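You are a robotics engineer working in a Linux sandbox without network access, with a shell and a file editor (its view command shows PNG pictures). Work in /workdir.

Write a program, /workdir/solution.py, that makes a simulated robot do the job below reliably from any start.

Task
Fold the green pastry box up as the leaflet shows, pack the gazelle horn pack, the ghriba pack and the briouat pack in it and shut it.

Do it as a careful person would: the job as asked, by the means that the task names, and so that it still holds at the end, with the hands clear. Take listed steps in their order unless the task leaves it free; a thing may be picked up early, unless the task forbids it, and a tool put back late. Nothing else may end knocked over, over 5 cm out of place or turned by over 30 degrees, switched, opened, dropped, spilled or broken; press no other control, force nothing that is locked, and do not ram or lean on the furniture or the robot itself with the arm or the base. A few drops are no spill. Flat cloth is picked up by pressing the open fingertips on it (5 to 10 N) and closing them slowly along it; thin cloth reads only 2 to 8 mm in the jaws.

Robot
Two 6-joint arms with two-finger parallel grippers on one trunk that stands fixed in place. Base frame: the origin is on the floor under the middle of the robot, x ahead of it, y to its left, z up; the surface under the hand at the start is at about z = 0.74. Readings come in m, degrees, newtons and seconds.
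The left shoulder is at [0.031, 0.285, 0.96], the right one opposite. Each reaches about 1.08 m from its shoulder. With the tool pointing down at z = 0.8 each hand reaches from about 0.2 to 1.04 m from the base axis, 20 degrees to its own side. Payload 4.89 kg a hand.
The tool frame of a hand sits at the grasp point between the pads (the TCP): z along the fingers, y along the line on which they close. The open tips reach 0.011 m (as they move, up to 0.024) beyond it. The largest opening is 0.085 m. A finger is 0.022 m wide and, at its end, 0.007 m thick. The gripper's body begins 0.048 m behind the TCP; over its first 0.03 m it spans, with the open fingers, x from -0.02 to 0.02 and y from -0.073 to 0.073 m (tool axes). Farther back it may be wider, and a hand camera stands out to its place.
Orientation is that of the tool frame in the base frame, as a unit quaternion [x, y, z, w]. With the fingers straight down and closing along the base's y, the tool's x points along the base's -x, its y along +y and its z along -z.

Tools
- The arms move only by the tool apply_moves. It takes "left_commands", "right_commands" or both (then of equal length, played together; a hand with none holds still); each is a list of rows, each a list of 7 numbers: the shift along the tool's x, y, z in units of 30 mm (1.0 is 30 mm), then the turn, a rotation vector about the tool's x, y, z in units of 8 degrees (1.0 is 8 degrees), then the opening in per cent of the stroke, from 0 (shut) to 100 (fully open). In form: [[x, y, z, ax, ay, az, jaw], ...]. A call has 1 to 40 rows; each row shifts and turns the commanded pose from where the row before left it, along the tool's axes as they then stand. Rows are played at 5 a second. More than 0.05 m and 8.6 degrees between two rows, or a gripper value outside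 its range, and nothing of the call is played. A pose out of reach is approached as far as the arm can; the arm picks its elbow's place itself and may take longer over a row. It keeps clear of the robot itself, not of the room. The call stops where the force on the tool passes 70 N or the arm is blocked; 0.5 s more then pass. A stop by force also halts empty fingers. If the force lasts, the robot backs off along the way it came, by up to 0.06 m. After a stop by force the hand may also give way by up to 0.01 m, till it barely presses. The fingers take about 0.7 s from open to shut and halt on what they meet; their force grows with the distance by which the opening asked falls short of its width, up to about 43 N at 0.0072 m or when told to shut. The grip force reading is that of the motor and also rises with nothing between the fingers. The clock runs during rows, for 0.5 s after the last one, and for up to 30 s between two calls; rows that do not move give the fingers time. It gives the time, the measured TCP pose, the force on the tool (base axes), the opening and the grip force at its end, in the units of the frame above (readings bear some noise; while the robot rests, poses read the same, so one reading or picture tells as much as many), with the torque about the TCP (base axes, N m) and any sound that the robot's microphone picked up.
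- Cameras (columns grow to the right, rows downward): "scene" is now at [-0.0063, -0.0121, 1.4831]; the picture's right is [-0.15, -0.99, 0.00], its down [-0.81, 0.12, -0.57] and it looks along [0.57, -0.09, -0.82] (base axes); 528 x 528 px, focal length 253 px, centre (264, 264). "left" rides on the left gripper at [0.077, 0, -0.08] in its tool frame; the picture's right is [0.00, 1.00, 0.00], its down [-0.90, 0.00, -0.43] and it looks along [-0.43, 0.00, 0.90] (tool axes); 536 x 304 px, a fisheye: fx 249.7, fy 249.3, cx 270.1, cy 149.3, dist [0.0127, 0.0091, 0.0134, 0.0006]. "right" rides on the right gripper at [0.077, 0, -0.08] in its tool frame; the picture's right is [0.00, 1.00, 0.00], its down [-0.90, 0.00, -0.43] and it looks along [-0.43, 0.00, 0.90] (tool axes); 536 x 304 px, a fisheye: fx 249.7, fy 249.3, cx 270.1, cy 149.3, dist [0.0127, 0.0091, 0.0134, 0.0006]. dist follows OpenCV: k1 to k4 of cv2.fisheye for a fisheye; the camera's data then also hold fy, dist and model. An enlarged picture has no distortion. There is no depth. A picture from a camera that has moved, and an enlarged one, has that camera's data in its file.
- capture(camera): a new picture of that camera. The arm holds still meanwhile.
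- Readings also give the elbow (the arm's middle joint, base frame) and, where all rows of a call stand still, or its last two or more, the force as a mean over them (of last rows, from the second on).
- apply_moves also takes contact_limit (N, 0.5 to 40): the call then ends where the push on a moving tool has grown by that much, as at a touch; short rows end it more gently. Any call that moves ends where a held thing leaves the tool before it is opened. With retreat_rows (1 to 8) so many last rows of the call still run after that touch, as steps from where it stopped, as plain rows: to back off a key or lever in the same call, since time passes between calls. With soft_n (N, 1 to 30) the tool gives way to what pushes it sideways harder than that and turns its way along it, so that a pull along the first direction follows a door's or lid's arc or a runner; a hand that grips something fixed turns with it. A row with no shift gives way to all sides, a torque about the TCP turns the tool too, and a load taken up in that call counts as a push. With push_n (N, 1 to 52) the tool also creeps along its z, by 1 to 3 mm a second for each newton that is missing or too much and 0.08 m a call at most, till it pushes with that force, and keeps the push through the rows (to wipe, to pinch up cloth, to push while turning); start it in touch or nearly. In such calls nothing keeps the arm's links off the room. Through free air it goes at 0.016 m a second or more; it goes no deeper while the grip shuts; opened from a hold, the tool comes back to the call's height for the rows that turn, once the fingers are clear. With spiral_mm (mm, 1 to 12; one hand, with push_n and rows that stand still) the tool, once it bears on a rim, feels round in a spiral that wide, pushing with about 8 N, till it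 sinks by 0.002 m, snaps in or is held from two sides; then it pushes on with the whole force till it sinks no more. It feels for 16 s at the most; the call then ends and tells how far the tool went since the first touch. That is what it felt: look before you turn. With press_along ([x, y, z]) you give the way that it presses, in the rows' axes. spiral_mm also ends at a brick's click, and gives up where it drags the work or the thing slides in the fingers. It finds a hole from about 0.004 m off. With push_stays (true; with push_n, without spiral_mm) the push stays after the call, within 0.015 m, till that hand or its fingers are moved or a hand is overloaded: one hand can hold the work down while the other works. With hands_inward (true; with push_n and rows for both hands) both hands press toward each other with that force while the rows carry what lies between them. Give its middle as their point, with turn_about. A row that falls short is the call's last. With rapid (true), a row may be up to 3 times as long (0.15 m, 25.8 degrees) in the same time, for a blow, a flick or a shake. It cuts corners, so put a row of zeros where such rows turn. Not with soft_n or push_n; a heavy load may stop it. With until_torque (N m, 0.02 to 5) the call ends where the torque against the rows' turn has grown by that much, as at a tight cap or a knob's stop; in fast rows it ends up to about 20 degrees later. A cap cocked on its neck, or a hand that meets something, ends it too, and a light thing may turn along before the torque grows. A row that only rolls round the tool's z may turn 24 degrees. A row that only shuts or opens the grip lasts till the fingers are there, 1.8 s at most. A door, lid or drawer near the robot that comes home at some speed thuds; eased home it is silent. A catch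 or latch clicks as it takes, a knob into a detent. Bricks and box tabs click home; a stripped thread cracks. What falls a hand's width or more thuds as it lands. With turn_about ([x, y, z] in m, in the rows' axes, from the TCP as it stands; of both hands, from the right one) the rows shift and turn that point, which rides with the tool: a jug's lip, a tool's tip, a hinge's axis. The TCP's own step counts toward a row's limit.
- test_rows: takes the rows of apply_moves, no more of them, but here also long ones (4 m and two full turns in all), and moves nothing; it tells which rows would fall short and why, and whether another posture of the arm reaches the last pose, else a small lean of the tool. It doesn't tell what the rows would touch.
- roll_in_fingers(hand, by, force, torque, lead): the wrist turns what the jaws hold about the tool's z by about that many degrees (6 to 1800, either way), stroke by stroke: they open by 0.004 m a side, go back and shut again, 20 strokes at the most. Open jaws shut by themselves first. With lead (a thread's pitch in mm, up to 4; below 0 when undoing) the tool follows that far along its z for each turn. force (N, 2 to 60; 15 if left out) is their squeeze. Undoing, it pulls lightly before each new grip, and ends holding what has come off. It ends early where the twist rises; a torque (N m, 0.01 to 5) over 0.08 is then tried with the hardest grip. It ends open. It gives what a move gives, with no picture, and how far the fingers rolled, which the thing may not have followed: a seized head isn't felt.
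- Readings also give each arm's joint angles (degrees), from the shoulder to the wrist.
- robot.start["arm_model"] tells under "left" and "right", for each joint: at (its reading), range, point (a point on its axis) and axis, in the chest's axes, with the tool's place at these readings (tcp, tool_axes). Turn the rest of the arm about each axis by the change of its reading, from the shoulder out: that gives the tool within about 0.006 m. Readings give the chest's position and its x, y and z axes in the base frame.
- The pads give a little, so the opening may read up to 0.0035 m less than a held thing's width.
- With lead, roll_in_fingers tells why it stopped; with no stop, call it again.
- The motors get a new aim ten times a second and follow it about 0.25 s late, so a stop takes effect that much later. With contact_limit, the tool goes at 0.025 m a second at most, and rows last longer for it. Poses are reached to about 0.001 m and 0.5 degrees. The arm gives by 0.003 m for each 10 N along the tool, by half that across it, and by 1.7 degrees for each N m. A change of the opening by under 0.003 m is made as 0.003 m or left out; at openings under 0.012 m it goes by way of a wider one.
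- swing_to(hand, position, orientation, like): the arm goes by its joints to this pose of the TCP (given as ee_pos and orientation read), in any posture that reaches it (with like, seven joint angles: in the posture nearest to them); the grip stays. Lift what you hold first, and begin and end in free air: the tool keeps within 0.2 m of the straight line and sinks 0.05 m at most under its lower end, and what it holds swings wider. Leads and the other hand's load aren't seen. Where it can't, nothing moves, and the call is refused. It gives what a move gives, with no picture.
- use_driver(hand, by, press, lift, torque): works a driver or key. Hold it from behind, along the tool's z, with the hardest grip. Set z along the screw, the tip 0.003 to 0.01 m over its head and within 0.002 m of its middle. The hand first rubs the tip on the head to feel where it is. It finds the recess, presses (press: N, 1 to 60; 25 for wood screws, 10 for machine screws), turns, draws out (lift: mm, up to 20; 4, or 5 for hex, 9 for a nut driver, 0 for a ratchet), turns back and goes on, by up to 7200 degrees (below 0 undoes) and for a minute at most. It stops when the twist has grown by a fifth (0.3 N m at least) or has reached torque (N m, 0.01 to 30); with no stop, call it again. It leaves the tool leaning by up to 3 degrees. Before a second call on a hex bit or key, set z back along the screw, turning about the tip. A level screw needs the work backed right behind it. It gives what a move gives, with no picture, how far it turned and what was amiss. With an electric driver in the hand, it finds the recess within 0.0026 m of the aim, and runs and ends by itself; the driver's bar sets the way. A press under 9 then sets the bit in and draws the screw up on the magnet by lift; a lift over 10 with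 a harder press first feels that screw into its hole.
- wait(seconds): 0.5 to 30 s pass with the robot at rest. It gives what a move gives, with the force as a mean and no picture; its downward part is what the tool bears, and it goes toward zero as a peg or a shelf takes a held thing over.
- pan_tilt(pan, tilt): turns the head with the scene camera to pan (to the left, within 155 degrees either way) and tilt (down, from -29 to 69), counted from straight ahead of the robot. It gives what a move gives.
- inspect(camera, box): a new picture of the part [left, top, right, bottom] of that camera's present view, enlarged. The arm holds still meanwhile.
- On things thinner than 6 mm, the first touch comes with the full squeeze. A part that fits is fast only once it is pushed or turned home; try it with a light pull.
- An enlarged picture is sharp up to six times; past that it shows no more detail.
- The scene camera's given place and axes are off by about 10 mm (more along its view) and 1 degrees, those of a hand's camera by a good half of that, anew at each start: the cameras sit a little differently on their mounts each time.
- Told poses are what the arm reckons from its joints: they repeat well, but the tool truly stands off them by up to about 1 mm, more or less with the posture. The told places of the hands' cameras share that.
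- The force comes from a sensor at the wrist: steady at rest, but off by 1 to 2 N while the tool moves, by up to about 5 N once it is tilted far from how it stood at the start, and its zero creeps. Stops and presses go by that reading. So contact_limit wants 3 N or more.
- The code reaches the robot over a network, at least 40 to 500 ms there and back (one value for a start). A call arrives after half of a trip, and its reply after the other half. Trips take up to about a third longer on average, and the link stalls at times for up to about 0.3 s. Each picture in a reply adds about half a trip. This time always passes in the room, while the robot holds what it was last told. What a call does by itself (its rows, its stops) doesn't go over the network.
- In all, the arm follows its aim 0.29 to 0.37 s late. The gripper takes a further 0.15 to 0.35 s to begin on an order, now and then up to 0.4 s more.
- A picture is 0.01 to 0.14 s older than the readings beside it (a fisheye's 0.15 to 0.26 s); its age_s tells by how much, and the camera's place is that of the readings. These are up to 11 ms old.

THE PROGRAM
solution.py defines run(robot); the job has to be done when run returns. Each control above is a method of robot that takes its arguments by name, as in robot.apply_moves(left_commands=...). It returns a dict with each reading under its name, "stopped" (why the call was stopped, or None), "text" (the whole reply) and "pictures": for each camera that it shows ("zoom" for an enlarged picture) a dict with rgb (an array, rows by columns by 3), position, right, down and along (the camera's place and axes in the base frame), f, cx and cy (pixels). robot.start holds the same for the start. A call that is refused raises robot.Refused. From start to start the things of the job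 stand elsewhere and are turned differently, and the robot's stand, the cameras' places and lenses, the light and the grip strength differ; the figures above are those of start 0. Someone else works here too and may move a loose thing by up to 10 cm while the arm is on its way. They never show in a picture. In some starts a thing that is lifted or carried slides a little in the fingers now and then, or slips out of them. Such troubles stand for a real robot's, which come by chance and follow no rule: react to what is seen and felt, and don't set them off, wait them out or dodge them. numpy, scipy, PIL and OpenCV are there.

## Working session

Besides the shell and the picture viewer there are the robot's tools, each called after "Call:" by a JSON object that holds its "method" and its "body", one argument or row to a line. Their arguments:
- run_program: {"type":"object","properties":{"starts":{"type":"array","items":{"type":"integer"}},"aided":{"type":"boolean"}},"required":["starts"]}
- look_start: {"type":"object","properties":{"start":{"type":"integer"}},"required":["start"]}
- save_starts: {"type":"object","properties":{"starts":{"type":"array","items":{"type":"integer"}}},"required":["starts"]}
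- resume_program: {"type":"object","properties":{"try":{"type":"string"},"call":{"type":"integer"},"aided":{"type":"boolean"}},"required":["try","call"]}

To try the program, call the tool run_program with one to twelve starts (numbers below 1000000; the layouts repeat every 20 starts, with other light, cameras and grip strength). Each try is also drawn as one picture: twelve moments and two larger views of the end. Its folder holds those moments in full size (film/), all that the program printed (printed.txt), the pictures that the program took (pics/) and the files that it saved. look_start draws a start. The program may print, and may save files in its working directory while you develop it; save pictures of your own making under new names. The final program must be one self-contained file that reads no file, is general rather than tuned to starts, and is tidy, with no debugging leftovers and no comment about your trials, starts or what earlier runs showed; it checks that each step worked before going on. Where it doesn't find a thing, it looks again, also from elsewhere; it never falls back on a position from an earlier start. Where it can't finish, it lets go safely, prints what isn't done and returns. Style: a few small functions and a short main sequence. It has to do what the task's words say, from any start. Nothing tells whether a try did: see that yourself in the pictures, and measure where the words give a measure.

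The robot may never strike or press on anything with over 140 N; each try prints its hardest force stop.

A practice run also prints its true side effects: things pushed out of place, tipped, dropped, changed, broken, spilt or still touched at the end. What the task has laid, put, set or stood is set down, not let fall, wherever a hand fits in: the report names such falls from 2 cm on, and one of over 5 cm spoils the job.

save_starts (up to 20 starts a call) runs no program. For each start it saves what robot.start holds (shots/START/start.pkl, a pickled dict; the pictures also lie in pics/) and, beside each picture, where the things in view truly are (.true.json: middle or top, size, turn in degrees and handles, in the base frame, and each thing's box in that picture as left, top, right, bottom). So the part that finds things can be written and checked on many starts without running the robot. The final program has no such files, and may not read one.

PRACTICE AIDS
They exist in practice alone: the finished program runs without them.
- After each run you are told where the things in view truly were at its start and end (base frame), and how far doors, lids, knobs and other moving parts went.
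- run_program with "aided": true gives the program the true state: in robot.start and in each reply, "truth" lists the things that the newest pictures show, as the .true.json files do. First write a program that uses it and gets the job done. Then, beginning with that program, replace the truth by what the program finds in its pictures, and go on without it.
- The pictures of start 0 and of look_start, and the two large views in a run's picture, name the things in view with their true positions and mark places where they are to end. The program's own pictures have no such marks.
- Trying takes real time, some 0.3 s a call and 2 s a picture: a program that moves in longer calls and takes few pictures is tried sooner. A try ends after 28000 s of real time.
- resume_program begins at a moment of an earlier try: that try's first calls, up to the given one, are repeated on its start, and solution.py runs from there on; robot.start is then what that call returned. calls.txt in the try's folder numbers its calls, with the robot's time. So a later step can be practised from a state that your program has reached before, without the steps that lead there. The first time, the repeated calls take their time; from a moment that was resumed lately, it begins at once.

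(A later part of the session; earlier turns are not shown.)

View /workdir/pics/c72.png

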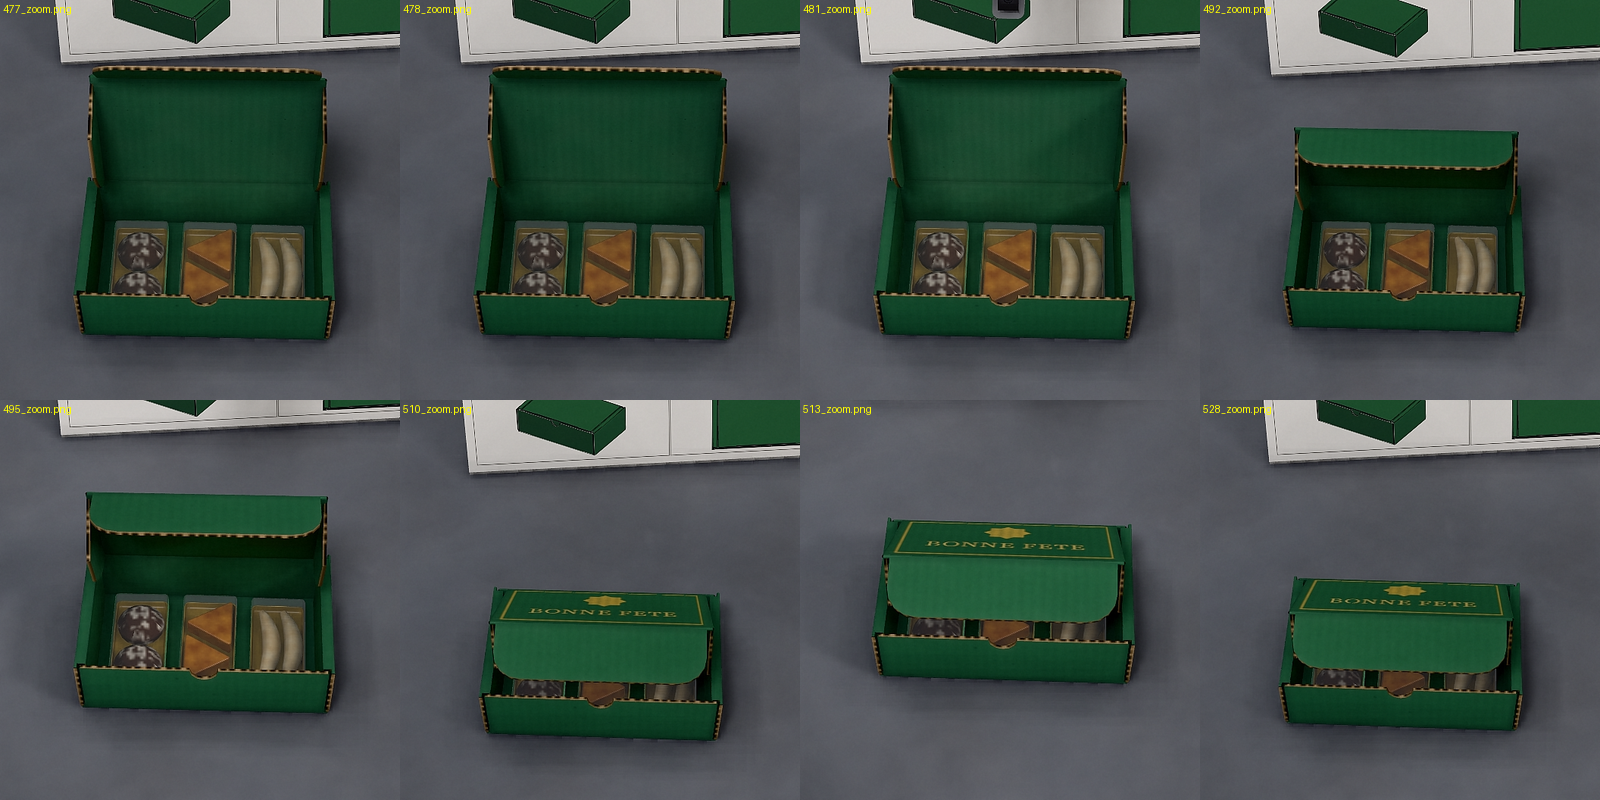

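View /workdir/pics/ends.png

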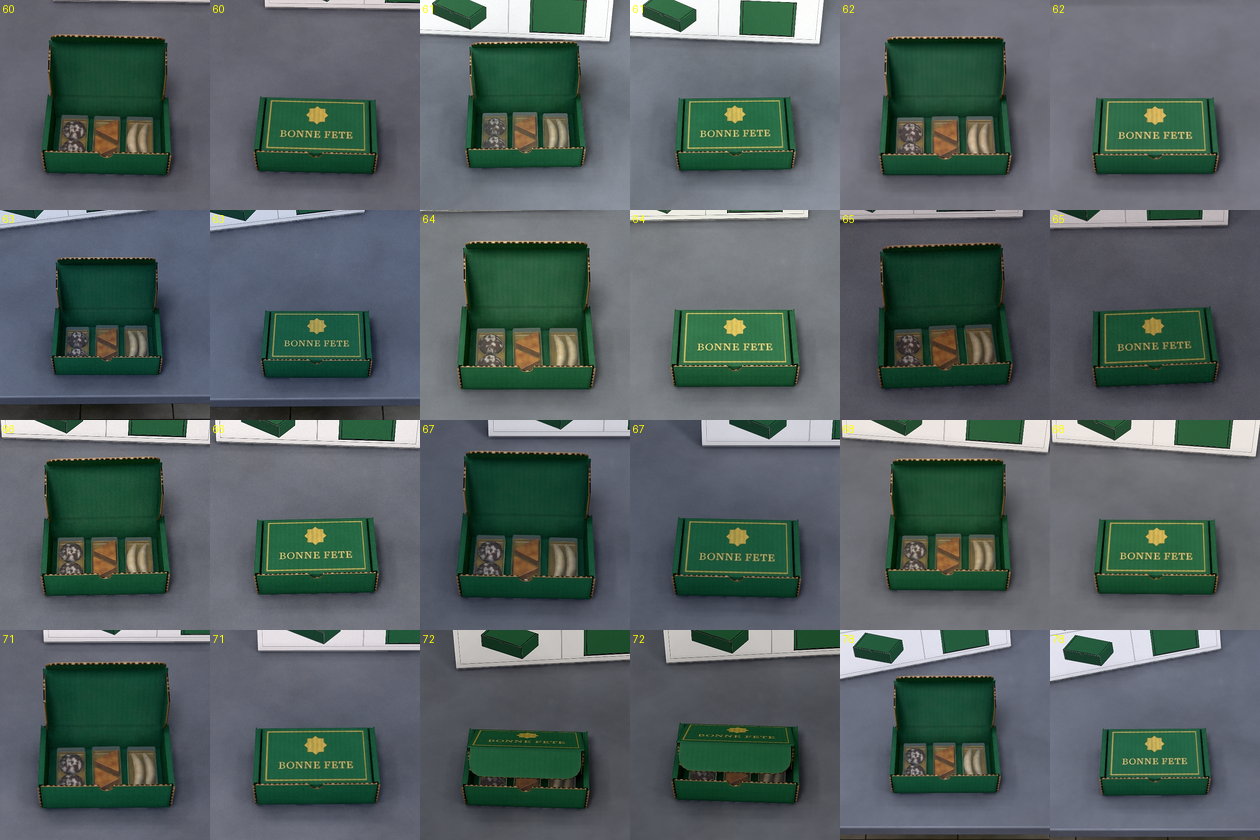

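```bash
cd /workdir && cat core.py; sed -n 336,430p job.py
```

```text
import contextlib
import re

import numpy as np
from scipy.spatial.transform import Rotation

HANDS = ('left', 'right')
SIDE = {'left': 1, 'right': -1}
UP = np.array([0., 0., 1.])
TABLE = 740.    # height of the table top
PARKED = 1000.  # height at which the hands wait


def rot(axis, degrees):
    axis = np.eye(3)['xyz'.index(axis)] if isinstance(axis, str) else np.asarray(axis, float)
    return Rotation.from_rotvec(axis * np.radians(degrees)).as_matrix()


def heading(degrees):
    return np.array([np.cos(np.radians(degrees)), np.sin(np.radians(degrees)), 0.])


def bearing(v):
    return np.degrees(np.arctan2(v[1], v[0]))


def wrap(degrees):
    return (degrees + 180) % 360 - 180


def unit(v):
    return v / np.maximum(np.linalg.norm(v, axis=-1, keepdims=True), 1e-9)


def attitude(camera, lean=0, toward=0):
    """Fingers down, the hand camera on the side `camera`, the wrist leant over to the side `toward`."""
    x = heading(camera)
    return rot(heading(toward + 90), lean) @ np.column_stack([x, np.cross(-UP, x), -UP])


def finger_length(gap):
    """How far the fingertips reach beyond the TCP at this opening."""
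    return np.sqrt(57.15 ** 2 - (gap / 2 - 6.2) ** 2) - 32.8


class Pose:
    """A hand's place (of its TCP), its axes and its opening."""

    def __init__(self, p, R, gap):
        self.p, self.R, self.gap = np.array(p, float), R, gap

    def moved(self, shift):
        return Pose(self.p + shift, self.R, self.gap)

    def with_gap(self, gap):
        return Pose(self.p, self.R, gap)


class Frame:
    """A place on the table, turned about the upright."""

    def __init__(self, x, y, yaw):
        self.o, self.yaw, self.R = np.array([x, y, TABLE], float), yaw, rot('z', yaw)

    def point(self, p):
        return self.o + self.R @ np.asarray(p, float)

    def local(self, p):
        return (p - self.o) @ self.R

    def pose(self, p, R, gap=0, at=(0, 0, 0)):
        """The hand's pose that puts the point `at`, counted from between its fingertips, at `p` of this frame."""
        R = self.R @ R
        return Pose(self.point(p) - R @ (np.array(at) + [0, 0, finger_length(gap)]), R, gap)


def arm_plane(hand, pose):
    """The wrist as seen from the shoulder, and the bearing of the upright plane that the arm moves in."""
    wrist = pose.p - 242 * pose.R[:, 2] - (60, 420 * SIDE[hand], 960)
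    return wrist, bearing(wrist) + SIDE[hand] * np.degrees(np.arcsin(min(134 / np.hypot(*wrist[:2]), 1)))


def spare_reach(hand, pose):
    """How much farther than to this pose the arm could stretch."""
    wrist, plane = arm_plane(hand, pose)
    forearm_end = wrist - 100 * unit(np.cross(pose.R[:, 2], heading(plane + 90)))
    return 810 - np.hypot(forearm_end @ heading(plane), forearm_end[2])


def drawn_in(hand, pose):
    """The pose, drawn toward the shoulder if it is out of reach."""
    return pose.moved(1.2 * min(spare_reach(hand, pose), 0) * heading(arm_plane(hand, pose)[1]))


def posture(hand, pose):
    """A pose's lean (a rotation vector), its turn within the wrist's range, and its margin from the arm's limits."""
    back, (wrist, plane) = -pose.R[:, 2], arm_plane(hand, pose)
    lean = unit(np.cross(UP, back)) * np.arccos(np.clip(back[2], -1, 1))
    turn = wrap(bearing(Rotation.from_rotvec(-lean).apply(pose.R[:, 0])) - plane - 180)
    margin = min((np.hypot(*wrist[:2]) - 265) / 2, spare_reach(hand, pose) / 2, 175 - abs(turn))
    return lean, plane + 180 + turn, margin


def ease(hand, poses):
    """The least margin that the arm keeps from its limits in these poses."""
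    return min(posture(hand, pose)[2] for pose in poses)


def in_steps(at, path, step, turn):
    """The path from the pose `at`, cut up into poses at most `step` mm and `turn` degrees apart."""
    poses = []
    for goal in path:
        spin = Rotation.from_matrix(at.R.T @ goal.R).as_rotvec(degrees=True)
        n = int(max(np.linalg.norm(goal.p - at.p) / step, np.linalg.norm(spin) / turn) - 1e-6) + 1
        for t in np.arange(1, n + 1) / n:
            R = at.R @ Rotation.from_rotvec(t * spin, degrees=True).as_matrix()
            poses.append(Pose(at.p + t * (goal.p - at.p), R, goal.gap))
        at = goal
    return poses


def row(at, goal):
    """The row of apply_moves that leads from one pose to the next."""
    spin = Rotation.from_matrix(at.R.T @ goal.R).as_rotvec(degrees=True)
    return [float(v) for v in (*(at.R.T @ (goal.p - at.p) / 30), *(spin / 8), np.clip(goal.gap / .85, 0, 100))]


class Trouble(Exception):
    """A move did not go as planned; its step can be tried again."""


class Arms:
    """Moves both arms along paths of poses, and keeps each one's last commanded pose as its aim."""

    def __init__(self, robot):
        self.robot, self.reply, self.aim, self.clicks = robot, robot.start, {}, 0
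        for hand in HANDS:
            self.aim[hand] = self.measured(hand)

    def measured(self, hand):
        r = self.reply
        return Pose(np.array(r[hand + '_ee_pos']) * 1000, Rotation.from_quat(r[hand + '_orientation']).as_matrix(),
                    min(85., r[hand + '_grip_width'] * 1000))

    def tip(self, hand):
        now = self.measured(hand)
        return now.p + finger_length(now.gap) * now.R[:, 2]

    def force(self, hand):
        return np.array(self.reply[hand + '_ft_force'])

    def move(self, paths, step=40, turn=8, brushing=False, **options):
        """Play these paths together; tells whether a touch ended them. When `brushing`, a lost contact doesn't."""
        poses = {hand: in_steps(self.aim[hand], path, step, turn) for hand, path in paths.items()}
        count = max(map(len, poses.values()))
        poses = {hand: p + p[-1:] * (count - len(p)) for hand, p in poses.items()}
        for first in range(0, count, 40):
            parts = {hand: p[first:first + 40] for hand, p in poses.items()}
            rows = {hand + '_commands': list(map(row, [self.aim[hand], *p], p)) for hand, p in parts.items()}
            self.reply = self.robot.apply_moves(**rows, **options)
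            self.clicks += ''.join(re.findall('heard:.*', self.reply['text'])).count('click')
            stop = self.reply['stopped'] or ''.join(re.findall('.*out of reach.*', self.reply['text']))
            for hand, p in parts.items():
                self.aim[hand] = self.measured(hand).with_gap(p[-1].gap) if stop or 'push_n' in options else p[-1]
            if brushing and 'held thing left' in stop:
                played = min(first + int(re.search(r'row (\d+)', stop)[1]), count - 1)
                return self.move({hand: p[played:] for hand, p in poses.items()}, step, turn, True, **options)
            if stop and ('contact_limit' not in options or re.search('held thing left|out of reach', stop)):
                raise Trouble(stop)
            if stop:
                return True
        return False

    def go(self, hand, *path, **options):
        return self.move({hand: path}, **options)

    def shift(self, hand, by, **options):
        return self.go(hand, self.aim[hand].moved(np.asarray(by, float)), **options)

    def jaws(self, hand, gap):
        self.go(hand, self.aim[hand].with_gap(gap))
        return self.measured(hand).gap

    def route(self, hand, goal, height):
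        """Up, over at `height` (of the TCP) while turning the way that the wrist allows, and down."""
        start = self.aim[hand]
        (l0, c0), (l1, c1) = posture(hand, start)[:2], posture(hand, goal)[:2]
        a, b = start.p.copy(), goal.p.copy()
        a[2], b[2] = max(a[2], height), max(b[2], height)
        n = int(max(np.linalg.norm(b - a) / 45, np.hypot(c1 - c0, np.degrees(np.linalg.norm(l1 - l0))) / 7.5)) + 1
        path = [Pose(a, start.R, start.gap)]
        for t in np.arange(1, n + 1) / n:
            R = Rotation.from_rotvec(l0 + t * (l1 - l0)).as_matrix() @ attitude(c0 + t * (c1 - c0))
            path.append(Pose(a + t * (b - a), R, goal.gap))
        return [drawn_in(hand, pose) for pose in path] + [goal]

    def travel(self, height, **goals):
        """Bring each hand named to its goal through free air."""
        self.move({hand: self.route(hand, goal, height) for hand, goal in goals.items()}, step=46, turn=8.4)
        off = {hand: [goal] for hand, goal in goals.items() if self.settle(hand, goal) > 1}
        if off:
            self.move(off)

    def settle(self, hand, goal=None):
        """In free air: take the measured pose as the aim; gives its distance from `goal`."""
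        goal, now = goal or self.aim[hand], self.measured(hand)
        self.aim[hand] = now.with_gap(goal.gap)
        return np.linalg.norm(now.p - goal.p) + 2 * np.degrees(Rotation.from_matrix(now.R.T @ goal.R).magnitude())

    def press(self, hand, way, newtons, rows):
        at = self.aim[hand]
        self.go(hand, *[at] * rows, push_n=newtons, press_along=list(at.R.T @ way))

    def withdraw(self, hand, by):
        """Back away from the work as far as the arm can."""
        with contextlib.suppress(Trouble):
            self.go(hand, drawn_in(hand, self.aim[hand].moved(by)), step=20, brushing=True)
        self.settle(hand)

    def let_go(self, hand):
        self.withdraw(hand, 30 * (UP - self.aim[hand].R[:, 2]))

    def wait(self, seconds):
        self.reply = self.robot.wait(seconds=seconds)

    def park(self, *hands):
        """Take these hands, or both, out of the head camera's sight of the box."""
        goals = {h: Pose((440, 480 * SIDE[h], PARKED), attitude(180), self.aim[h].gap) for h in hands or HANDS}
        away = {h: goal for h, goal in goals.items() if self.settle(h, goal) > 5}
        if away:
            self.travel(PARKED, **away)

    def holds_pack(self, hand):
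        return self.aim[hand].gap < 40 and 42 < self.measured(hand).gap < 49

    def retreat(self):
        """From wherever a move was broken off: set down what is held, let go, back out and park."""
        for hand in HANDS:
            with contextlib.suppress(Trouble):
                if self.holds_pack(hand):
                    self.shift(hand, (TABLE + 6 - self.tip(hand)[2]) * UP, step=5, contact_limit=3.5)
            if self.tip(hand)[2] < TABLE + 220:
                with contextlib.suppress(Trouble):
                    self.jaws(hand, min(85, self.measured(hand).gap + 14))
                self.let_go(hand)
        self.park()


def behind(box, hinge, out, into, radius, angle, R):
    """Shut fingers behind a panel that has turned by `angle` from the way `out` toward the way `into`."""
    (c, s, _), out, into = heading(angle), np.asarray(out, float), np.asarray(into, float)
    along, face = out * c + into * s, into * c - out * s
    clear = HALF_CARD + 11 * abs(face @ R[:, 0]) + 6.5 * abs(face @ R[:, 1])
    return box.pose(hinge + radius * along - clear * face, R)


def span(start, end, step=8):
    return np.linspace(start, end, int(abs(end - start) / step) + 2)


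def mirrored(s, degrees):
    """A bearing that is given for the box's right side, on its side `s`."""
    return degrees if s > 0 else 180 - degrees


def prise_front(arms, hand, box, x, newtons):
    """Lift the front wall's cut edge off the table by friction; tells whether it stayed on the finger."""
    out = -box.R[:, 1]
    arms.travel(TABLE + 90, **{hand: box.pose((x, -118, 6), attitude(-90), 0, FINGER_SIDE)})
    arms.shift(hand, -7 * UP, step=1.5)
    arms.press(hand, -out, newtons, 12)
    arc = [(53 * s + HALF_CARD) * UP - (55 - 53 * c) * out for c, s, _ in map(heading, (13, 26, 39, 52))]
    arms.go(hand, *map(arms.aim[hand].moved, arc), step=45)
    stayed = arms.force(hand) @ out > 4
    arms.withdraw(hand, 31 * out)
    return stayed


def draw_nearer(job, hand):
    """Press on the flat blank and slide it toward the robot."""
    hold(job, hand, (0, -30), attitude(180 - job.box.yaw), 12, 0)
    at = job.arms.aim[hand]
    job.arms.go(hand, at.moved((-110, 0, 0)), step=8, push_n=12, press_along=list(at.R.T @ -UP))
    job.arms.let_go(hand)


def front_margin(box, holder, worker, x):
    """The margin that the arms keep from their limits when they raise the front wall at `x`."""
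    working = [box.pose((x, y, 15), attitude(-90, lean, -90)) for y, lean in ((-118, 0), (-140, 30))]
    return min(ease(holder, [box.pose((x, 12, 45), attitude(90, 28, 90))]), ease(worker, working), 15)


def raise_front(job):
    """Hold the floor down, prise the front wall off the table and sweep it up."""
    arms, box, peak = job.arms, job.box, 151 + 2 * job.attempt
    plans = [(*hands, x) for hands in (HANDS, HANDS[::-1]) for x in (28, -28, 45, -45)]
    plans.sort(key=lambda plan: -front_margin(box, *plan) - 20 * SIDE[plan[0]] * box.R[0, 0])
    if front_margin(box, *plans[0]) < -2 and box['x'] > 580:
        return draw_nearer(job, plans[0][0])
    holder, worker, x = plans[job.attempt % 2]
    hold(job, holder, (x, 12), attitude(90, 28, 90), 42, 40)
    bracing = np.clip((9 - arms.force(holder) @ box.R[:, 1]) / 2.3, 0, 6)
    arms.shift(holder, -bracing * box.R[:, 1], step=1)
    if box['front'] < 19 and not any(prise_front(arms, worker, box, x, newtons) for newtons in (18, 20, 22)):
        raise Trouble('the edge slid off the finger')

    def at(angle):
        radius = np.interp(angle, (60, 125, peak), (42, 47, 40))
        return behind(box, (x + np.sign(x) * 4, -59, HALF_CARD), (0, -1, 0), UP, radius, angle, attitude(-90, 30, -90))
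    arms.travel(TABLE + 50, **{worker: at(28).moved(-32 * box.R[:, 1])})
    arms.go(worker, *map(at, span(28, peak)), step=12)
    arms.wait(25)
    arms.go(worker, *map(at, span(peak, 70, 12)))
    arms.withdraw(worker, box.R @ (0, -25, 50))
    arms.let_go(holder)


def crease_back(job):
    """Hold the back wall down and lift the floor, so that wall and lid keep off the table afterwards."""
    arms, box = job.arms, job.box
    pinch_front(job, 'right', 45, attitude(180), 17)
    hold(job, 'left', (0, 95), attitude(90, 35, 90), 25, 70)
    start, axis = arms.aim['right'], -box.R[:, 0]
    hinge, front = box.point((0, 59, HALF_CARD)), box.point((0, -59, HALF_CARD))

    def at(angle):
        turn = rot(axis, .35 * angle)
        return Pose(hinge + rot(axis, angle) @ (front - hinge) + turn @ (start.p - front), turn @ start.R, 0)
    arms.go('right', *map(at, span(0, 47)), *map(at, span(47, 25)))
    arms.let_go('left')
    arms.park('left')
    arms.go('right', *map(at, span(25, 0)))
    arms.jaws('right', 45)
    arms.withdraw('right', 50 * UP)


def raise_back(job):
    """Get under the lid, and sweep it up with the back wall, nearer to their crease in each stroke."""
    arms, box, peak = job.arms, job.box, 149 + 2 * job.attempt
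    if box['back'] < 10:
        return crease_back(job)
```

```bash
cd /workdir
ls; ls runs/069* runs/071* | head -40; grep -l "066" *.py
```

```text
__pycache__
bak064
brief.sh
build.py
calls.sh
core.py
core_048.py
dev.py
ends.py
forces.py
geo.py
harness.py
job.py
lib0.py
mont.py
moved.py
packmoves.py
pics
pm.py
rect.py
rollread.py
rolltimes.py
runs
shots
show.sh
sight.py
sight_048.py
sol_065.py
sol_066.py
sol_072.py
solution.py
start0
steps.py
steps_047.py
sum.sh
t_a.py
t_b.py
t_cal.py
t_fit.py
t_meas.py
t_reach.py
t_tab.py
tidy1.py
tidy2.py
tidy3.py
tidy4.py
tidy5.py
unused.py
vis.py
runs/069_start58:
00_ROW.png
01_w.png
02_w.png
03_w.png
04_w.png
05_w.png
06_w.png
07_w.png
08_w.png
09_w.png
10_w.png
11_w.png
12_w.png
13_w.png
14_w.png
15_w.png
16_w.png
17_w.png
18_w.png
19_w.png
20_w.png
21_w.png
22_w.png
23_w.png
24_w.png
25_w.png
26_ROW.png
calls.txt
film
film.png
log.txt
meas_211.pkl
meas_272.pkl
pics
printed.txt
solution.py
trace.txt

runs/071_start58:
```

```bash
cd /workdir && cat runs/071_start58/solution.py; cat dev.py; cat sight.py
```

```text
import sys; sys.path.insert(0,'/workdir'); import harness as H, job as J
from harness import *
install(); watch('roll_side',('ROW','RWT','RIW'),cut=5)
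def go(robot):
    job=restore(robot,'067',238,30); a=job.arms; job.overlook()
    job.box=job.box.changed({'x':560,'y':0,'yaw':-90,'front':87,'back':82,('outer',1):23,**{(n,s):88 for n in('front ear','back ear') for s in(1,-1)}})
    job.look(('outer',1)); log(job.box['rim',1],job.box['inner',1],ang(job.robot.truth))
    job.fold('rolling it', [('outer', 1)], 83, J.roll_side, 1, tries=2); log(ang(job.robot.truth))
run=guard(go)
import builtins,os,pickle,json,traceback,numpy as np
from PIL import Image
from core import *
np.set_printoptions(suppress=True,precision=1,linewidth=200)
_log=open('log.txt','a') if 'runs' in os.getcwd() else None
def log(*a): builtins.print(*a,file=_log,flush=True)
def proj(pic,P):
    d=P/1000-np.array(pic['position']); x,y,z=d@pic['right'],d@pic['down'],d@pic['along']
    return pic['f']*x/z+pic['cx'],pic['f']*y/z+pic['cy']
def ang(truth):
    o=[]
    for t in truth:
        n=t['name'].replace('green pastry box','').strip()
        if 'now' in t:
            if abs(t['now'])>1.5: o.append('%s=%.0f'%(''.join(w[0] for w in n.split()).upper(),t['now']))
        elif n=='': o.append('!box(%.0f,%.0f,%.0f,%.0f,t%s)'%(*np.array(t['centre'])*1000,t['yaw'],t['tilt']))
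    return ' '.join(sorted(o))
def tframe(truth):
    d={t['name'].replace('green pastry box','').strip():t for t in truth}
    c=np.array(d['']['centre'])*1000; a=d['']['yaw']; num=den=0
    for k,p in (('left inner wall',-158),('right inner wall',158),('left wall top',-151),('right wall top',151),('left outer wall',-98),('right outer wall',98)):
        if k in d:
            v=(np.array(d[k]['pivot'])*1000-c); w=np.hypot(*v[:2])**2
            if w>80**2: num+=w*wrap(bearing(v*np.sign(p))-a); den+=w
    return Frame(c[0],c[1],a+(np.clip(num/den,-.5,.5) if den else 0))
class Dev:
    def __init__(s,arms,scene=None):
        s.a=arms;s.r=arms.robot;s.n=0;s.f=None
        s.pic=scene; Dev.last=s
    def look(s,name=None,at=(0,0,30),size=230):
        if s.pic is None:
            r=s.r.capture(camera='scene'); s.pic=r['pictures']['scene']; s.f=tframe(r['truth'])
        u,v=proj(s.pic,s.f.point(at)); w=size*s.pic['f']/900
        r=s.r.inspect(camera='scene',box=[int(max(0,u-w)),int(max(0,v-w)),int(u+w),int(v+w)])
        s.truth=r.get('truth',[])
        if any(t['name']=='green pastry box' for t in s.truth): s.f=tframe(s.truth)
        if name:
            Image.fromarray(r['pictures']['zoom']['rgb']).save('%02d_%s.png'%(s.n,name)); s.n+=1
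        return s.f
    def rep(s,name,hand=None,pic=True,tool=(0,0,0),**kw):
        if pic: s.look(name,**kw)
        log('%s t=%.0f'%(name,s.a.reply['t']),*([s.f.local(s.a.tip(hand,tool)),s.f.R.T@s.a.force(hand)] if hand else []),ang(s.truth) if pic else '')
        return s.f
    def cam(s,name,hand,box=None):
        r=s.r.inspect(camera=hand,box=box) if box else s.r.capture(camera=hand)
        p=r['pictures']['zoom' if box else hand]; Image.fromarray(p['rgb']).save('%02d_%s.png'%(s.n,name)); s.n+=1
        log(name,ang(r.get('truth',[]))); return r
def guarded(fn):
    def run(robot):
        try: fn(robot)
        except Exception: log([(k,v) for k,v in Dev.last.a.reply.items() if 'force' in k or 'ee_pos' in k],'\n'.join([l.strip()[-60:] for l in traceback.format_exc().split('\n') if l.startswith('  File') and 'core.py' not in l]+traceback.format_exc().split('\n')[-2:]))
    return run
from core import *
import cv2
from scipy.optimize import least_squares
from scipy.ndimage import gaussian_filter1d, minimum_filter1d

HALF_CARD = 1.5
PACK_WIDTH, PACK_LENGTH = 45, 91
TRAY = 5  # height of a pack's gold tray
PASTRIES = {'gazelle horn pack': (1.4, .19), 'ghriba pack': (.95, .1), 'briouat pack': (1., .33)}  # lightness, tan
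WORKSPACE = (660, 0), (840, 1200)  # middle and size


def both_halves(half):
    return half + [(-x, y) for x, y in reversed(half)]


def box_panels():
    """The flat blank: for each panel its parent, a point on its crease, the way out from it, and its outline."""
    panels = {
        'floor': (None, (0, 59), (0, -1), both_halves([(98.3, -59), (98.3, 59)])),
        'front': ('floor', (0, -59), (0, -1), both_halves([(95, -59), (95, -112), (11, -112), (8, -104), (.1, -101)])),
        'back': ('floor', (0, 59), (0, 1), both_halves([(95, 59), (95, 112)])),
        'lid': ('back', (0, 112), (0, 1), both_halves([(87, 112), (87, 226.6)])),
        'flap': ('lid', (0, 226.6), (0, 1),
                 both_halves([(83, 226.6), (83, 254), (80.5, 263.5), (73.5, 270.5), (64, 273)]))}
    ear = [(95, 61.5), (149, 61.5), (149, 94.5), (122, 108.5), (95, 110)]
    wing = [(87, 114), (97, 116), (106, 122), (120, 141), (131, 163), (131, 204.3), (87, 219.5)]
    for s in (1, -1):
        for name, parent, crease, outline in (
                ('front ear', 'front', 95, [(x, -y) for x, y in ear]),
                ('back ear', 'back', 95, ear),
                ('wing', 'lid', 87, wing),
                ('outer', 'floor', 98.3, [(98.3, -60.5), (151.3, -60.5), (151.3, 60.5), (98.3, 60.5)]),
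                ('rim', ('outer', s), 151.3, [(151.3, -56), (158.1, -56), (158.1, 56), (151.3, 56)]),
                ('inner', ('rim', s), 158.1, [(158.1, -56), (209.3, -53), (209.3, 53), (158.1, 56)])):
            panels[name, s] = (parent, (crease * s, 0), (s, 0), [(x * s, y) for x, y in outline])
    return panels


PANELS = box_panels()
NAMES = list(PANELS)
GOLD_FRAME = both_halves([(78.9, 118.3), (78.9, 220.3)])  # printed on the lid


class Blank:
    """The flat blank as a map of panel numbers, and points along the edges of its panels."""

    def __init__(self, spacing=5):
        self.map = np.full((1000, 1000), -1, np.int16)
        outlines = [(i, np.array(panel[3], float), False) for i, panel in enumerate(PANELS.values())]
        for i, corners, _ in outlines:
            cv2.fillPoly(self.map, [np.int32(np.round((corners + (250, 150)) * 2))], i)
        marks = []
        for i, corners, printed in outlines + [(NAMES.index('lid'), np.array(GOLD_FRAME), True)]:
            sense = np.sign(cv2.contourArea(np.float32(corners), oriented=True))
            for a, b in zip(corners, np.roll(corners, -1, 0)):
                length = np.linalg.norm(b - a)
                normal = sense * np.array([b[1] - a[1], a[0] - b[0], 0]) / length
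                marks += [([*(a + t * (b - a)), 0], normal, i, printed)
                          for t in np.linspace(0, 1, int(length / spacing) + 1)[1:-1]]
        self.points, self.normals, self.panel, self.printed = map(np.array, zip(*marks))
        self.cut = self.panel_at(self.points + 3.5 * self.normals) < 0

    def panel_at(self, points):
        x, y = np.clip(np.round((points[:, :2] + (250, 150)) * 2), 0, 999).astype(int).T
        return self.map[y, x]


BLANK = Blank()


class Box(Frame):
    """Where the box stands, and how far each crease is folded."""

    def __init__(self, values):
        self.values = {**dict.fromkeys(NAMES, 0.), **values}
        super().__init__(self['x'], self['y'], self['yaw'])

    def __getitem__(self, name):
        return self.values[name]

    def changed(self, values):
        return Box({**self.values, **dict(values)})

    def placings(self):
        """Rotation and shift of each panel, from the flat blank to the base frame."""
        placed = {None: (self.R, self.o + HALF_CARD * UP)}
        for name, (parent, crease, out, _) in PANELS.items():
            (R, t), crease = placed[parent], np.array([*crease, 0])
            fold = rot((out[1], -out[0], 0), self[name])
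            placed[name] = R @ fold, t + R @ (crease - fold @ crease)
        return tuple(np.array([placed[name][i] for name in NAMES]) for i in (0, 1))

    def place(self, points, panel):
        """Points of the flat blank, each on its panel, in the base frame."""
        R, t = self.placings()
        return np.einsum('nij,nj->ni', R[panel], points) + t[panel]

    def outlines(self):
        return [np.array(p[3]) @ R[:, :2].T + t for p, R, t in zip(PANELS.values(), *self.placings())]

    def first_hit(self, eye, points, own):
        """How far along each ray from the eye another panel than its own is first met; the point is at 1."""
        first = np.full(len(points), np.inf)
        for i, (R, t) in enumerate(zip(*self.placings())):
            start, way = (eye - t) @ R, (points - eye) @ R
            far = -start[2] / np.where(abs(way[:, 2]) < 1e-6, 1e-6, way[:, 2])
            met = (far > 0) & (own != i) & (BLANK.panel_at(start + far[:, None] * way) == i)
            first[met] = np.minimum(first, far)[met]
        return first


class View:
    """A picture, with its camera's pose put right by `error` (shift and turn in the camera's axes)."""

    def __init__(self, picture, error):
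        self.picture, self.rgb = picture, np.float32(picture['rgb'])
        red, green, blue = np.moveaxis(self.rgb, -1, 0)
        self.green, self.tan = (green - red) / (green + red + 30), (red - blue) / (red + blue + 30)
        self.correct(error)

    def correct(self, error):
        axes = np.column_stack([self.picture[k] for k in ('right', 'down', 'along')])
        self.eye = np.array(self.picture['position']) * 1000 + axes @ error[:3]
        self.axes = axes @ Rotation.from_rotvec(error[3:], degrees=True).as_matrix()

    def project(self, points):
        """The pixels at which these points appear."""
        p, seen = self.picture, (points - self.eye) @ self.axes
        across, depth = seen[..., :2], seen[..., 2:]
        if p.get('model') == 'fisheye':
            angle = np.arctan2(np.linalg.norm(across, axis=-1, keepdims=True), depth)
            flat = unit(across) * angle * np.polyval([*p['dist'][::-1], 1], angle ** 2)
        else:
            flat = across / np.maximum(depth, 1)
        return flat * (p['f'], p.get('fy', p['f'])) + (p['cx'], p['cy'])

    def sample(self, image, pixels):
        return cv2.remap(image, np.float32(pixels - .5), None, cv2.INTER_LINEAR, borderMode=cv2.BORDER_REPLICATE)

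    def shows(self, pixels, margin=3):
        return np.all((pixels > margin) & (pixels < np.array(self.green.shape[::-1]) - margin), axis=-1)


class Edges:
    """The edges that a view ought to show of the box, and where it does show them, within `reach` mm.

    Against the background an edge is a fall in green; a raw cut that faces the camera is a tan line.
    """

    def __init__(self, view, box, reach):
        R, _ = box.placings()
        face, out = R[BLANK.panel, :, 2], np.einsum('nij,nj->ni', R[BLANK.panel], BLANK.normals)
        middle = box.place(BLANK.points, BLANK.panel)
        ray, along = unit(middle - view.eye), np.cross(face, out)
        facing, cut_facing = -np.sum(ray * face, 1), -np.sum(ray * out, 1)
        side = np.sign(facing)[:, None]
        tan_cut = BLANK.cut & (cut_facing > .45) & (middle[:, 2] > TABLE + 10)
        points = BLANK.points + side * HALF_CARD * UP * ~tan_cut[:, None]
        corner, beyond = box.place(points, BLANK.panel), side * unit(np.cross(ray, along))
        ahead = 1 - 4 / np.linalg.norm(corner - view.eye, axis=1)
        hidden = np.any([box.first_hit(view.eye, corner + k * beyond, BLANK.panel) < ahead for k in (-2, 2)], 0)
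        bare = np.isinf(box.first_hit(view.eye, corner + 4 * beyond, -1)) & (abs(facing) > .15)
        line, pixels = tan_cut | (BLANK.printed & (facing < -.25)), view.project(corner)
        keep = (line | bare & ~BLANK.printed) & ~hidden & view.shows(pixels)
        self.view, self.points, self.panel, self.line = view, points[keep], BLANK.panel[keep], line[keep]
        tangent = view.project((corner + along)[keep]) - pixels[keep]
        step = view.project((corner + beyond)[keep]) - pixels[keep]
        self.normal = unit(step - unit(tangent) * np.sum(step * unit(tangent), 1, keepdims=True))
        self.scale = np.sum(step * self.normal, 1)
        self.measure(pixels[keep], tangent, reach)

    def measure(self, pixels, tangent, reach):
        """Search across each edge point for the edge in the picture."""
        offsets = np.arange(-reach - 4, reach + 4.1, .5)
        across = pixels[:, None] + offsets[:, None] * (self.normal * self.scale[:, None])[:, None]
        strips = [across + t * tangent[:, None] for t in np.linspace(-3, 3, 5)]
        green, tan = (np.mean([self.view.sample(image, strip) for strip in strips], 0)
                      for image in (self.view.green, self.view.tan))
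        strength = np.where(self.line[:, None], -100 * gaussian_filter1d(tan, 2.5, axis=1, order=2),
                            -55 * gaussian_filter1d(green, 2, axis=1, order=1))
        self.evidence = np.clip(strength[:, 8:-8].max(1), 0, 1) - .3
        peaks = np.where((strength >= np.roll(strength, 1, 1)) & (strength > np.roll(strength, -1, 1)), strength, 0)
        best = 8 + np.argmax((np.minimum(peaks, .8 + .2 * peaks) * (1 - .4 * (offsets / reach) ** 2))[:, 8:-8], 1)
        rows = np.arange(len(best))
        before, peak, after = (strength[rows, best + k] for k in (-1, 0, 1))
        offset = offsets[best] + .25 * np.clip((after - before) / np.maximum(2 * peak - before - after, 1e-6), -2, 2)
        self.found = peaks[rows, best] > .35
        self.target = pixels + self.normal * (self.scale * offset)[:, None]

    def misses(self, box):
        """By how many mm the edges of this box miss those that were found."""
        off = self.view.project(box.place(self.points, self.panel)) - self.target
        return (np.sum(off * self.normal, 1) / self.scale)[self.found]


def carried_by(fold, name):
    """Whether the panel `name` moves when the crease `fold` does."""
    return name is not None and (name == fold or carried_by(fold, PANELS[name][0]))


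def scan(view, box, states):
    """The box in that one of these states (crease angles, by name) that the view bears out best."""
    moved = np.array([any(carried_by(fold, name) for fold in states[0]) for name in NAMES])

    def evidence(trial):
        edges = Edges(view, trial, 1)
        return edges.evidence[moved[edges.panel]].sum()
    return max((box.changed(state) for state in states), key=evidence)


def fit(view, box, folds=(), reaches=(12, 6, 3)):
    """The box's place, and the angles of these creases, that bring its edges onto those in the view."""
    names = ['x', 'y', 'yaw', *folds]
    prior = np.array([box[n] for n in names])
    for reach in reaches:
        edges = Edges(view, box, reach)
        values = least_squares(lambda v: np.r_[edges.misses(box.changed(zip(names, v))), (v - prior) / 10],
                               [box[n] for n in names], loss='cauchy', f_scale=reach / 4, diff_step=1e-5, max_nfev=8).x
        box = box.changed(zip(names, np.r_[values[:3], np.clip(values, prior - 12, prior + 12)[3:]]))
    return box


def calibrate(views, box):
    """From views of the flat blank by all cameras: where the blank truly lies, and each camera's mounting error."""
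    cameras = sorted({camera for camera, _ in views})
    spread = np.tile([8., 8., 8., .8, .8, .8], len(cameras))
    edges = [Edges(view, fit(view, box, reaches=(25, 15, 8, 4)), 5) for _, view in views]

    def unpack(v):
        errors = dict(zip(cameras, v[3:].reshape(-1, 6)))
        for camera, view in views:
            view.correct(errors[camera])
        return box.changed(zip(('x', 'y', 'yaw'), v)), errors

    def misses(v):
        placed = unpack(v)[0]
        return np.concatenate([e.misses(placed) for e in edges] + [2 * v[3:] / spread])

    values = np.r_[box['x'], box['y'], box['yaw'], 0 * spread]
    for tolerance in (5, 1, .7):
        loss = 'soft_l1' if tolerance > 1 else 'cauchy'
        values = least_squares(misses, values, loss=loss, f_scale=tolerance, x_scale='jac', max_nfev=60).x
        placed, errors = unpack(values)
        edges = [Edges(view, placed, 3) for _, view in views]
    return placed, errors


def agreement(view, box):
    """The share of the box's edges that the view shows where they ought to be."""
    found = Edges(view, box, 2).found
    return found.sum() / max(len(found), 60)


class Top:
    """What a view shows of a level plane, as from straight above: rows run along x, columns along y."""

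    def __init__(self, view, centre, size, step, height=0):
        self.x, self.y = (c + np.arange(-(s // (2 * step)), s // (2 * step) + 1) * step for c, s in zip(centre, size))
        x, y = np.meshgrid(self.x, self.y, indexing='ij')
        self.step, self.points = step, np.stack([x, y, np.full(x.shape, TABLE + height)], -1)
        pixels = view.project(self.points)
        self.rgb, self.green, self.tan = (view.sample(image, pixels) for image in (view.rgb, view.green, view.tan))
        self.shown = view.shows(pixels) & (self.rgb.sum(-1) > 60)
        self.green -= np.percentile(self.green[self.shown], 30) if self.shown.any() else 0
        self.plain = self.shown & (self.green < .06)
        self.tan -= np.median(self.tan[self.plain]) if self.plain.any() else 0

    def paint(self, polygons):
        """A mask of the cells that these polygons cover."""
        mask = np.zeros(self.shown.shape, np.uint8)
        for polygon in polygons:
            cells = (polygon[:, 1::-1] - (self.y[0], self.x[0])) / self.step
            cv2.fillPoly(mask, [np.int32(np.round(cells * 16))], 1, shift=4)
        return mask

    def clearance(self, blocked):
        """Each cell's distance from the nearest blocked one."""
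        return cv2.distanceTransform(np.uint8(~blocked), cv2.DIST_L2, 5) * self.step


def search(view, box):
    """The box moved and turned to where its silhouette covers most green."""
    top, frame = Top(view, *WORKSPACE, 4), Top(view, box.o, (900, 900), 4)
    green = np.float32(np.clip(top.green / .12, 0, 1) - .5) * top.shown
    best = (-np.inf, box)
    for turn in range(0, 360, 5):
        turned = box.changed({'yaw': wrap(box.yaw + turn)})
        shadow = frame.paint([view.eye + (p - view.eye) * (TABLE - view.eye[2]) / (p[:, 2:] - view.eye[2])
                              for p in turned.outlines()])
        kernel = np.float32(2 * shadow) - cv2.dilate(shadow, np.ones((11, 11), np.uint8))
        score = cv2.filter2D(green, -1, kernel, borderType=cv2.BORDER_CONSTANT)
        i, j = np.unravel_index(score.argmax(), score.shape)
        if score[i, j] > best[0]:
            best = score[i, j], turned.changed({'x': top.x[i], 'y': top.y[j]})
    return fit(view, best[1], reaches=(20, 10, 6))


class Table:
    """The table's front edge, the foot of the leaflet that stands at its back, and where its top is bare."""

    def __init__(self, view):
        self.top = top = Top(view, *WORKSPACE, 4)
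        x, y = top.points[..., 0], top.points[..., 1]
        middle = top.plain & (abs(x - 620) < 110) & (abs(y) < 500)
        light = top.rgb.sum(-1) / np.median(top.rgb.sum(-1)[middle])
        warm = cv2.blur(top.tan - np.median(top.tan[middle]), (3, 3)) > .035
        ahead = top.plain & (abs(y) < 400)
        floor_share = (warm & ahead).sum(1) / np.maximum(ahead.sum(1), 1)
        self.edge = top.x[np.argmax(np.cumsum(floor_share - .5))] + 20
        white = cv2.erode(np.uint8((light > 1.33) & ahead & (x > self.edge + 300)), np.ones((4, 4), np.uint8))
        if white.any():
            cv2.fillConvexPoly(white, cv2.convexHull(cv2.findNonZero(white)), 1)
        self.back = minimum_filter1d(np.where(white.any(0), top.x[white.argmax(0)] - 12, self.edge + 600), 13)
        self.within = (x > self.edge) & (x < self.back) & (abs(y) < 570)
        self.bare = self.within & top.plain & (light < 1.5)

    def foot(self, y0, y1):
        """The nearest that the leaflet comes between these two lines."""
        return self.back[(self.top.y >= y0) & (self.top.y <= y1)].min()


def pack_scores(top, yaws):
    """For each place, how well a pack's gold tray fits there, and at which of these turns."""
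    warm = np.float32(np.clip((top.tan - .02) / .05, 0, 1) * top.shown)
    cells = np.arange(-(66 // top.step), 66 // top.step + 1) * top.step
    x, y = np.meshgrid(cells, cells, indexing='ij')
    scores = []
    for yaw in yaws:
        c, s, _ = heading(yaw)
        beyond = np.maximum(abs(x * c + y * s) - PACK_LENGTH / 2, abs(y * c - x * s) - PACK_WIDTH / 2)
        within, near = (np.clip((edge - beyond) / 3 + .5, 0, 1) for edge in (1, 10))
        kernel = within / within.sum() - .7 * (near - within) / (near - within).sum()
        scores.append(cv2.filter2D(warm, -1, np.float32(kernel), borderType=cv2.BORDER_CONSTANT))
    return np.max(scores, 0), np.asarray(yaws)[np.argmax(scores, 0)]


def spot_packs(view, table):
    """Frames, with x along their length, of all on the table that looks like a pack."""
    top = Top(view, *WORKSPACE, 4, TRAY)
    scores, yaws = pack_scores(top, np.arange(0, 180, 10))
    scores[~table.within] = 0
    packs = []
    while scores.max() > .45 and len(packs) < 6:
        at = np.unravel_index(scores.argmax(), scores.shape)
        packs.append(Frame(*top.points[at][:2], yaws[at]))
        along, across, _ = np.moveaxis(packs[-1].local(top.points), -1, 0)
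        scores[(abs(along) < 70) & (abs(across) < 42)] = 0
    return packs


def fit_pack(view, near):
    """The exact frame of a pack that lies about `near`; None if there is none."""
    for step, reach, turns in ((3, 30, np.arange(-90, 90, 6)), (1, 6, np.arange(-6, 7))):
        top = Top(view, near.o, [2 * reach + 170] * 2, step, TRAY)
        scores, yaws = pack_scores(top, near.yaw + turns)
        scores[np.linalg.norm(top.points[..., :2] - near.o[:2], axis=-1) > reach] = 0
        at = np.unravel_index(scores.argmax(), scores.shape)
        near = Frame(*top.points[at][:2], yaws[at])
    return near if scores.max() > .55 else None


def unlikeness(view, pack):
    """For each kind of pack, how far the pastries in this one are from it in lightness and in colour."""
    top = Top(view, pack.o, (200, 200), 2, 12)
    along, across, _ = np.moveaxis(pack.local(top.points), -1, 0)
    inside = (abs(along) < 34) & (abs(across) < 15)
    light = np.median(top.rgb.sum(-1)[inside]) / np.median(top.rgb.sum(-1)[top.plain])
    looks = np.array([light, np.median(top.tan[inside])])
    return {kind: np.linalg.norm((looks - usual) / (.3, .07)) for kind, usual in PASTRIES.items()}
```

```bash
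cd /workdir && ls runs/072_start72/pics | head -30 && cat runs/072_start72/pics/*_left.json | head -c 900; head -30 runs/072_start72/calls.txt; cat vis.py
```

```text
000_left.json
000_left.png
000_right.json
000_right.png
000_scene.json
000_scene.png
005_scene.json
005_scene.png
006_zoom.json
006_zoom.png
010_left.json
010_left.png
015_left.json
015_left.png
022_right.json
022_right.png
027_right.json
027_right.png
033_scene.json
033_scene.png
034_zoom.json
034_zoom.png
037_scene.json
037_scene.png
038_zoom.json
038_zoom.png
039_zoom.json
039_zoom.png
040_zoom.json
040_zoom.png
{"position": [0.5458, 0.3473, 1.085], "right": [-0.001, 1.0, -0.0001], "down": [0.9021, 0.0009, 0.4314], "along": [0.4314, 0.0003, -0.9021], "f": 249.7, "cx": 270.1, "cy": 149.3, "fy": 249.3, "dist": [0.0127, 0.0091, 0.0134, 0.0006], "model": "fisheye", "age_s": 0.16}{"position": [0.4921, 0.2353, 1.0398], "right": [0.9408, -0.3391, 0.0007], "down": [-0.3062, -0.8487, 0.4312], "along": [-0.1456, -0.4059, -0.9022], "f": 249.7, "cx": 270.1, "cy": 149.3, "fy": 249.3, "dist": [0.0127, 0.0091, 0.0134, 0.0006], "model": "fisheye", "age_s": 0.183}{"position": [0.3682, 0.0431, 1.0399], "right": [-0.7049, 0.7093, -0.0024], "down": [0.6377, 0.6354, 0.4356], "along": [0.3105, 0.3055, -0.9002], "f": 249.7, "cx": 270.1, "cy": 149.3, "fy": 249.3, "dist": [0.0127, 0.0091, 0.0134, 0.0006], "model": "fisheye", "age_s": 0.171}{"position": [0.42, 0.501, 0.8789], "right": [0.3374, 0.9414, -0.0001], "down": [1 2.7 s apply_moves
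2 3.9 s pan_tilt
3 5.5 s wait
4 5.5 s capture
5 6.2 s inspect
6 10.4 s apply_moves
7 11.4 s wait
8 11.5 s capture
9 16.8 s apply_moves
10 17.8 s apply_moves
11 18.8 s wait
12 18.9 s capture
13 21.9 s apply_moves
14 22.8 s apply_moves
15 27.1 s apply_moves
16 28.1 s wait
17 28.2 s capture
18 33.6 s apply_moves
19 34.5 s apply_moves
20 35.7 s wait
21 35.8 s capture
22 39.9 s apply_moves
23 40.9 s apply_moves
24 43.0 s pan_tilt
25 44.6 s wait
26 44.6 s capture
27 44.8 s inspect
28 46.0 s pan_tilt
29 47.6 s wait
30 47.6 s capture
import pickle,sys,time
from sight import *
from dev import tframe
from PIL import Image
np.set_printoptions(suppress=True,precision=2,linewidth=200)
def draw(view,box,reach=3,k=2):
    e=Edges(view,box,reach); im=cv2.resize(np.uint8(view.rgb),None,fx=k,fy=k,interpolation=cv2.INTER_CUBIC)
    for p,f in zip(view.project(box.place(e.points,e.panel)),e.found): cv2.circle(im,(int(p[0]*k),int(p[1]*k)),1,(255,255,0) if f else (255,0,0),-1)
    return im
def cal(run):
    out=pickle.load(open(f'runs/{run}/cal.pkl','rb')); f=tframe(out[0]['truth'])
    pics=[list(r['pictures'].items())[0] for r in out]
    views=[('scene',View(pics[1][1],np.zeros(6)))]+[(k,View(p,np.zeros(6))) for k,p in pics if k in HANDS and p['position'][2]>1]
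    box,err=calibrate(views,Box(dict(x=f.o[0]+10,y=f.o[1]-10,yaw=f.yaw+2)))
    return out,f,views,box,err
import json,glob,os
def load(run,name):
    im=np.array(Image.open(glob.glob(f'runs/{run}*/{name}*.png')[0]))
    for j in sorted(glob.glob(f'runs/{run}*/pics/*zoom.json'))[::-1]:
        b=np.array(Image.open(j[:-4]+'png').convert('RGB'))
        if b.shape==im.shape and (b==im).all(): return {**json.load(open(j)),'rgb':im}
def state(x,y,yaw,**k):
    v=dict(x=x,y=y,yaw=yaw); M=dict(FW='front',BW='back',L='lid',TF='flap',FE='front ear',BE='back ear',LW='wing',OW='outer',WT='rim',IW='inner')
    for a,b in k.items():
        if a in('FW','BW','L','TF'): v[M[a]]=b
        elif a in M: v[M[a],1]=v[M[a],-1]=b
        else: v[M[a[1:]],1 if a[0]=='R' else -1]=b
    return Box(v)
def show(b,n): return ' '.join('%s=%.1f'%(k if isinstance(k,str) else k[0]+'+-'[k[1]<0],b[k]) for k in ['x','y','yaw',*n])
def montage(ims,cols,size):
    ims=[cv2.resize(i,(size,size),interpolation=cv2.INTER_AREA) for i in ims]; ims+=[ims[0]*0]*(-len(ims)%cols)
    Image.fromarray(np.vstack([np.hstack(ims[i:i+cols]) for i in range(0,len(ims),cols)])).save('pics/m.png')
```

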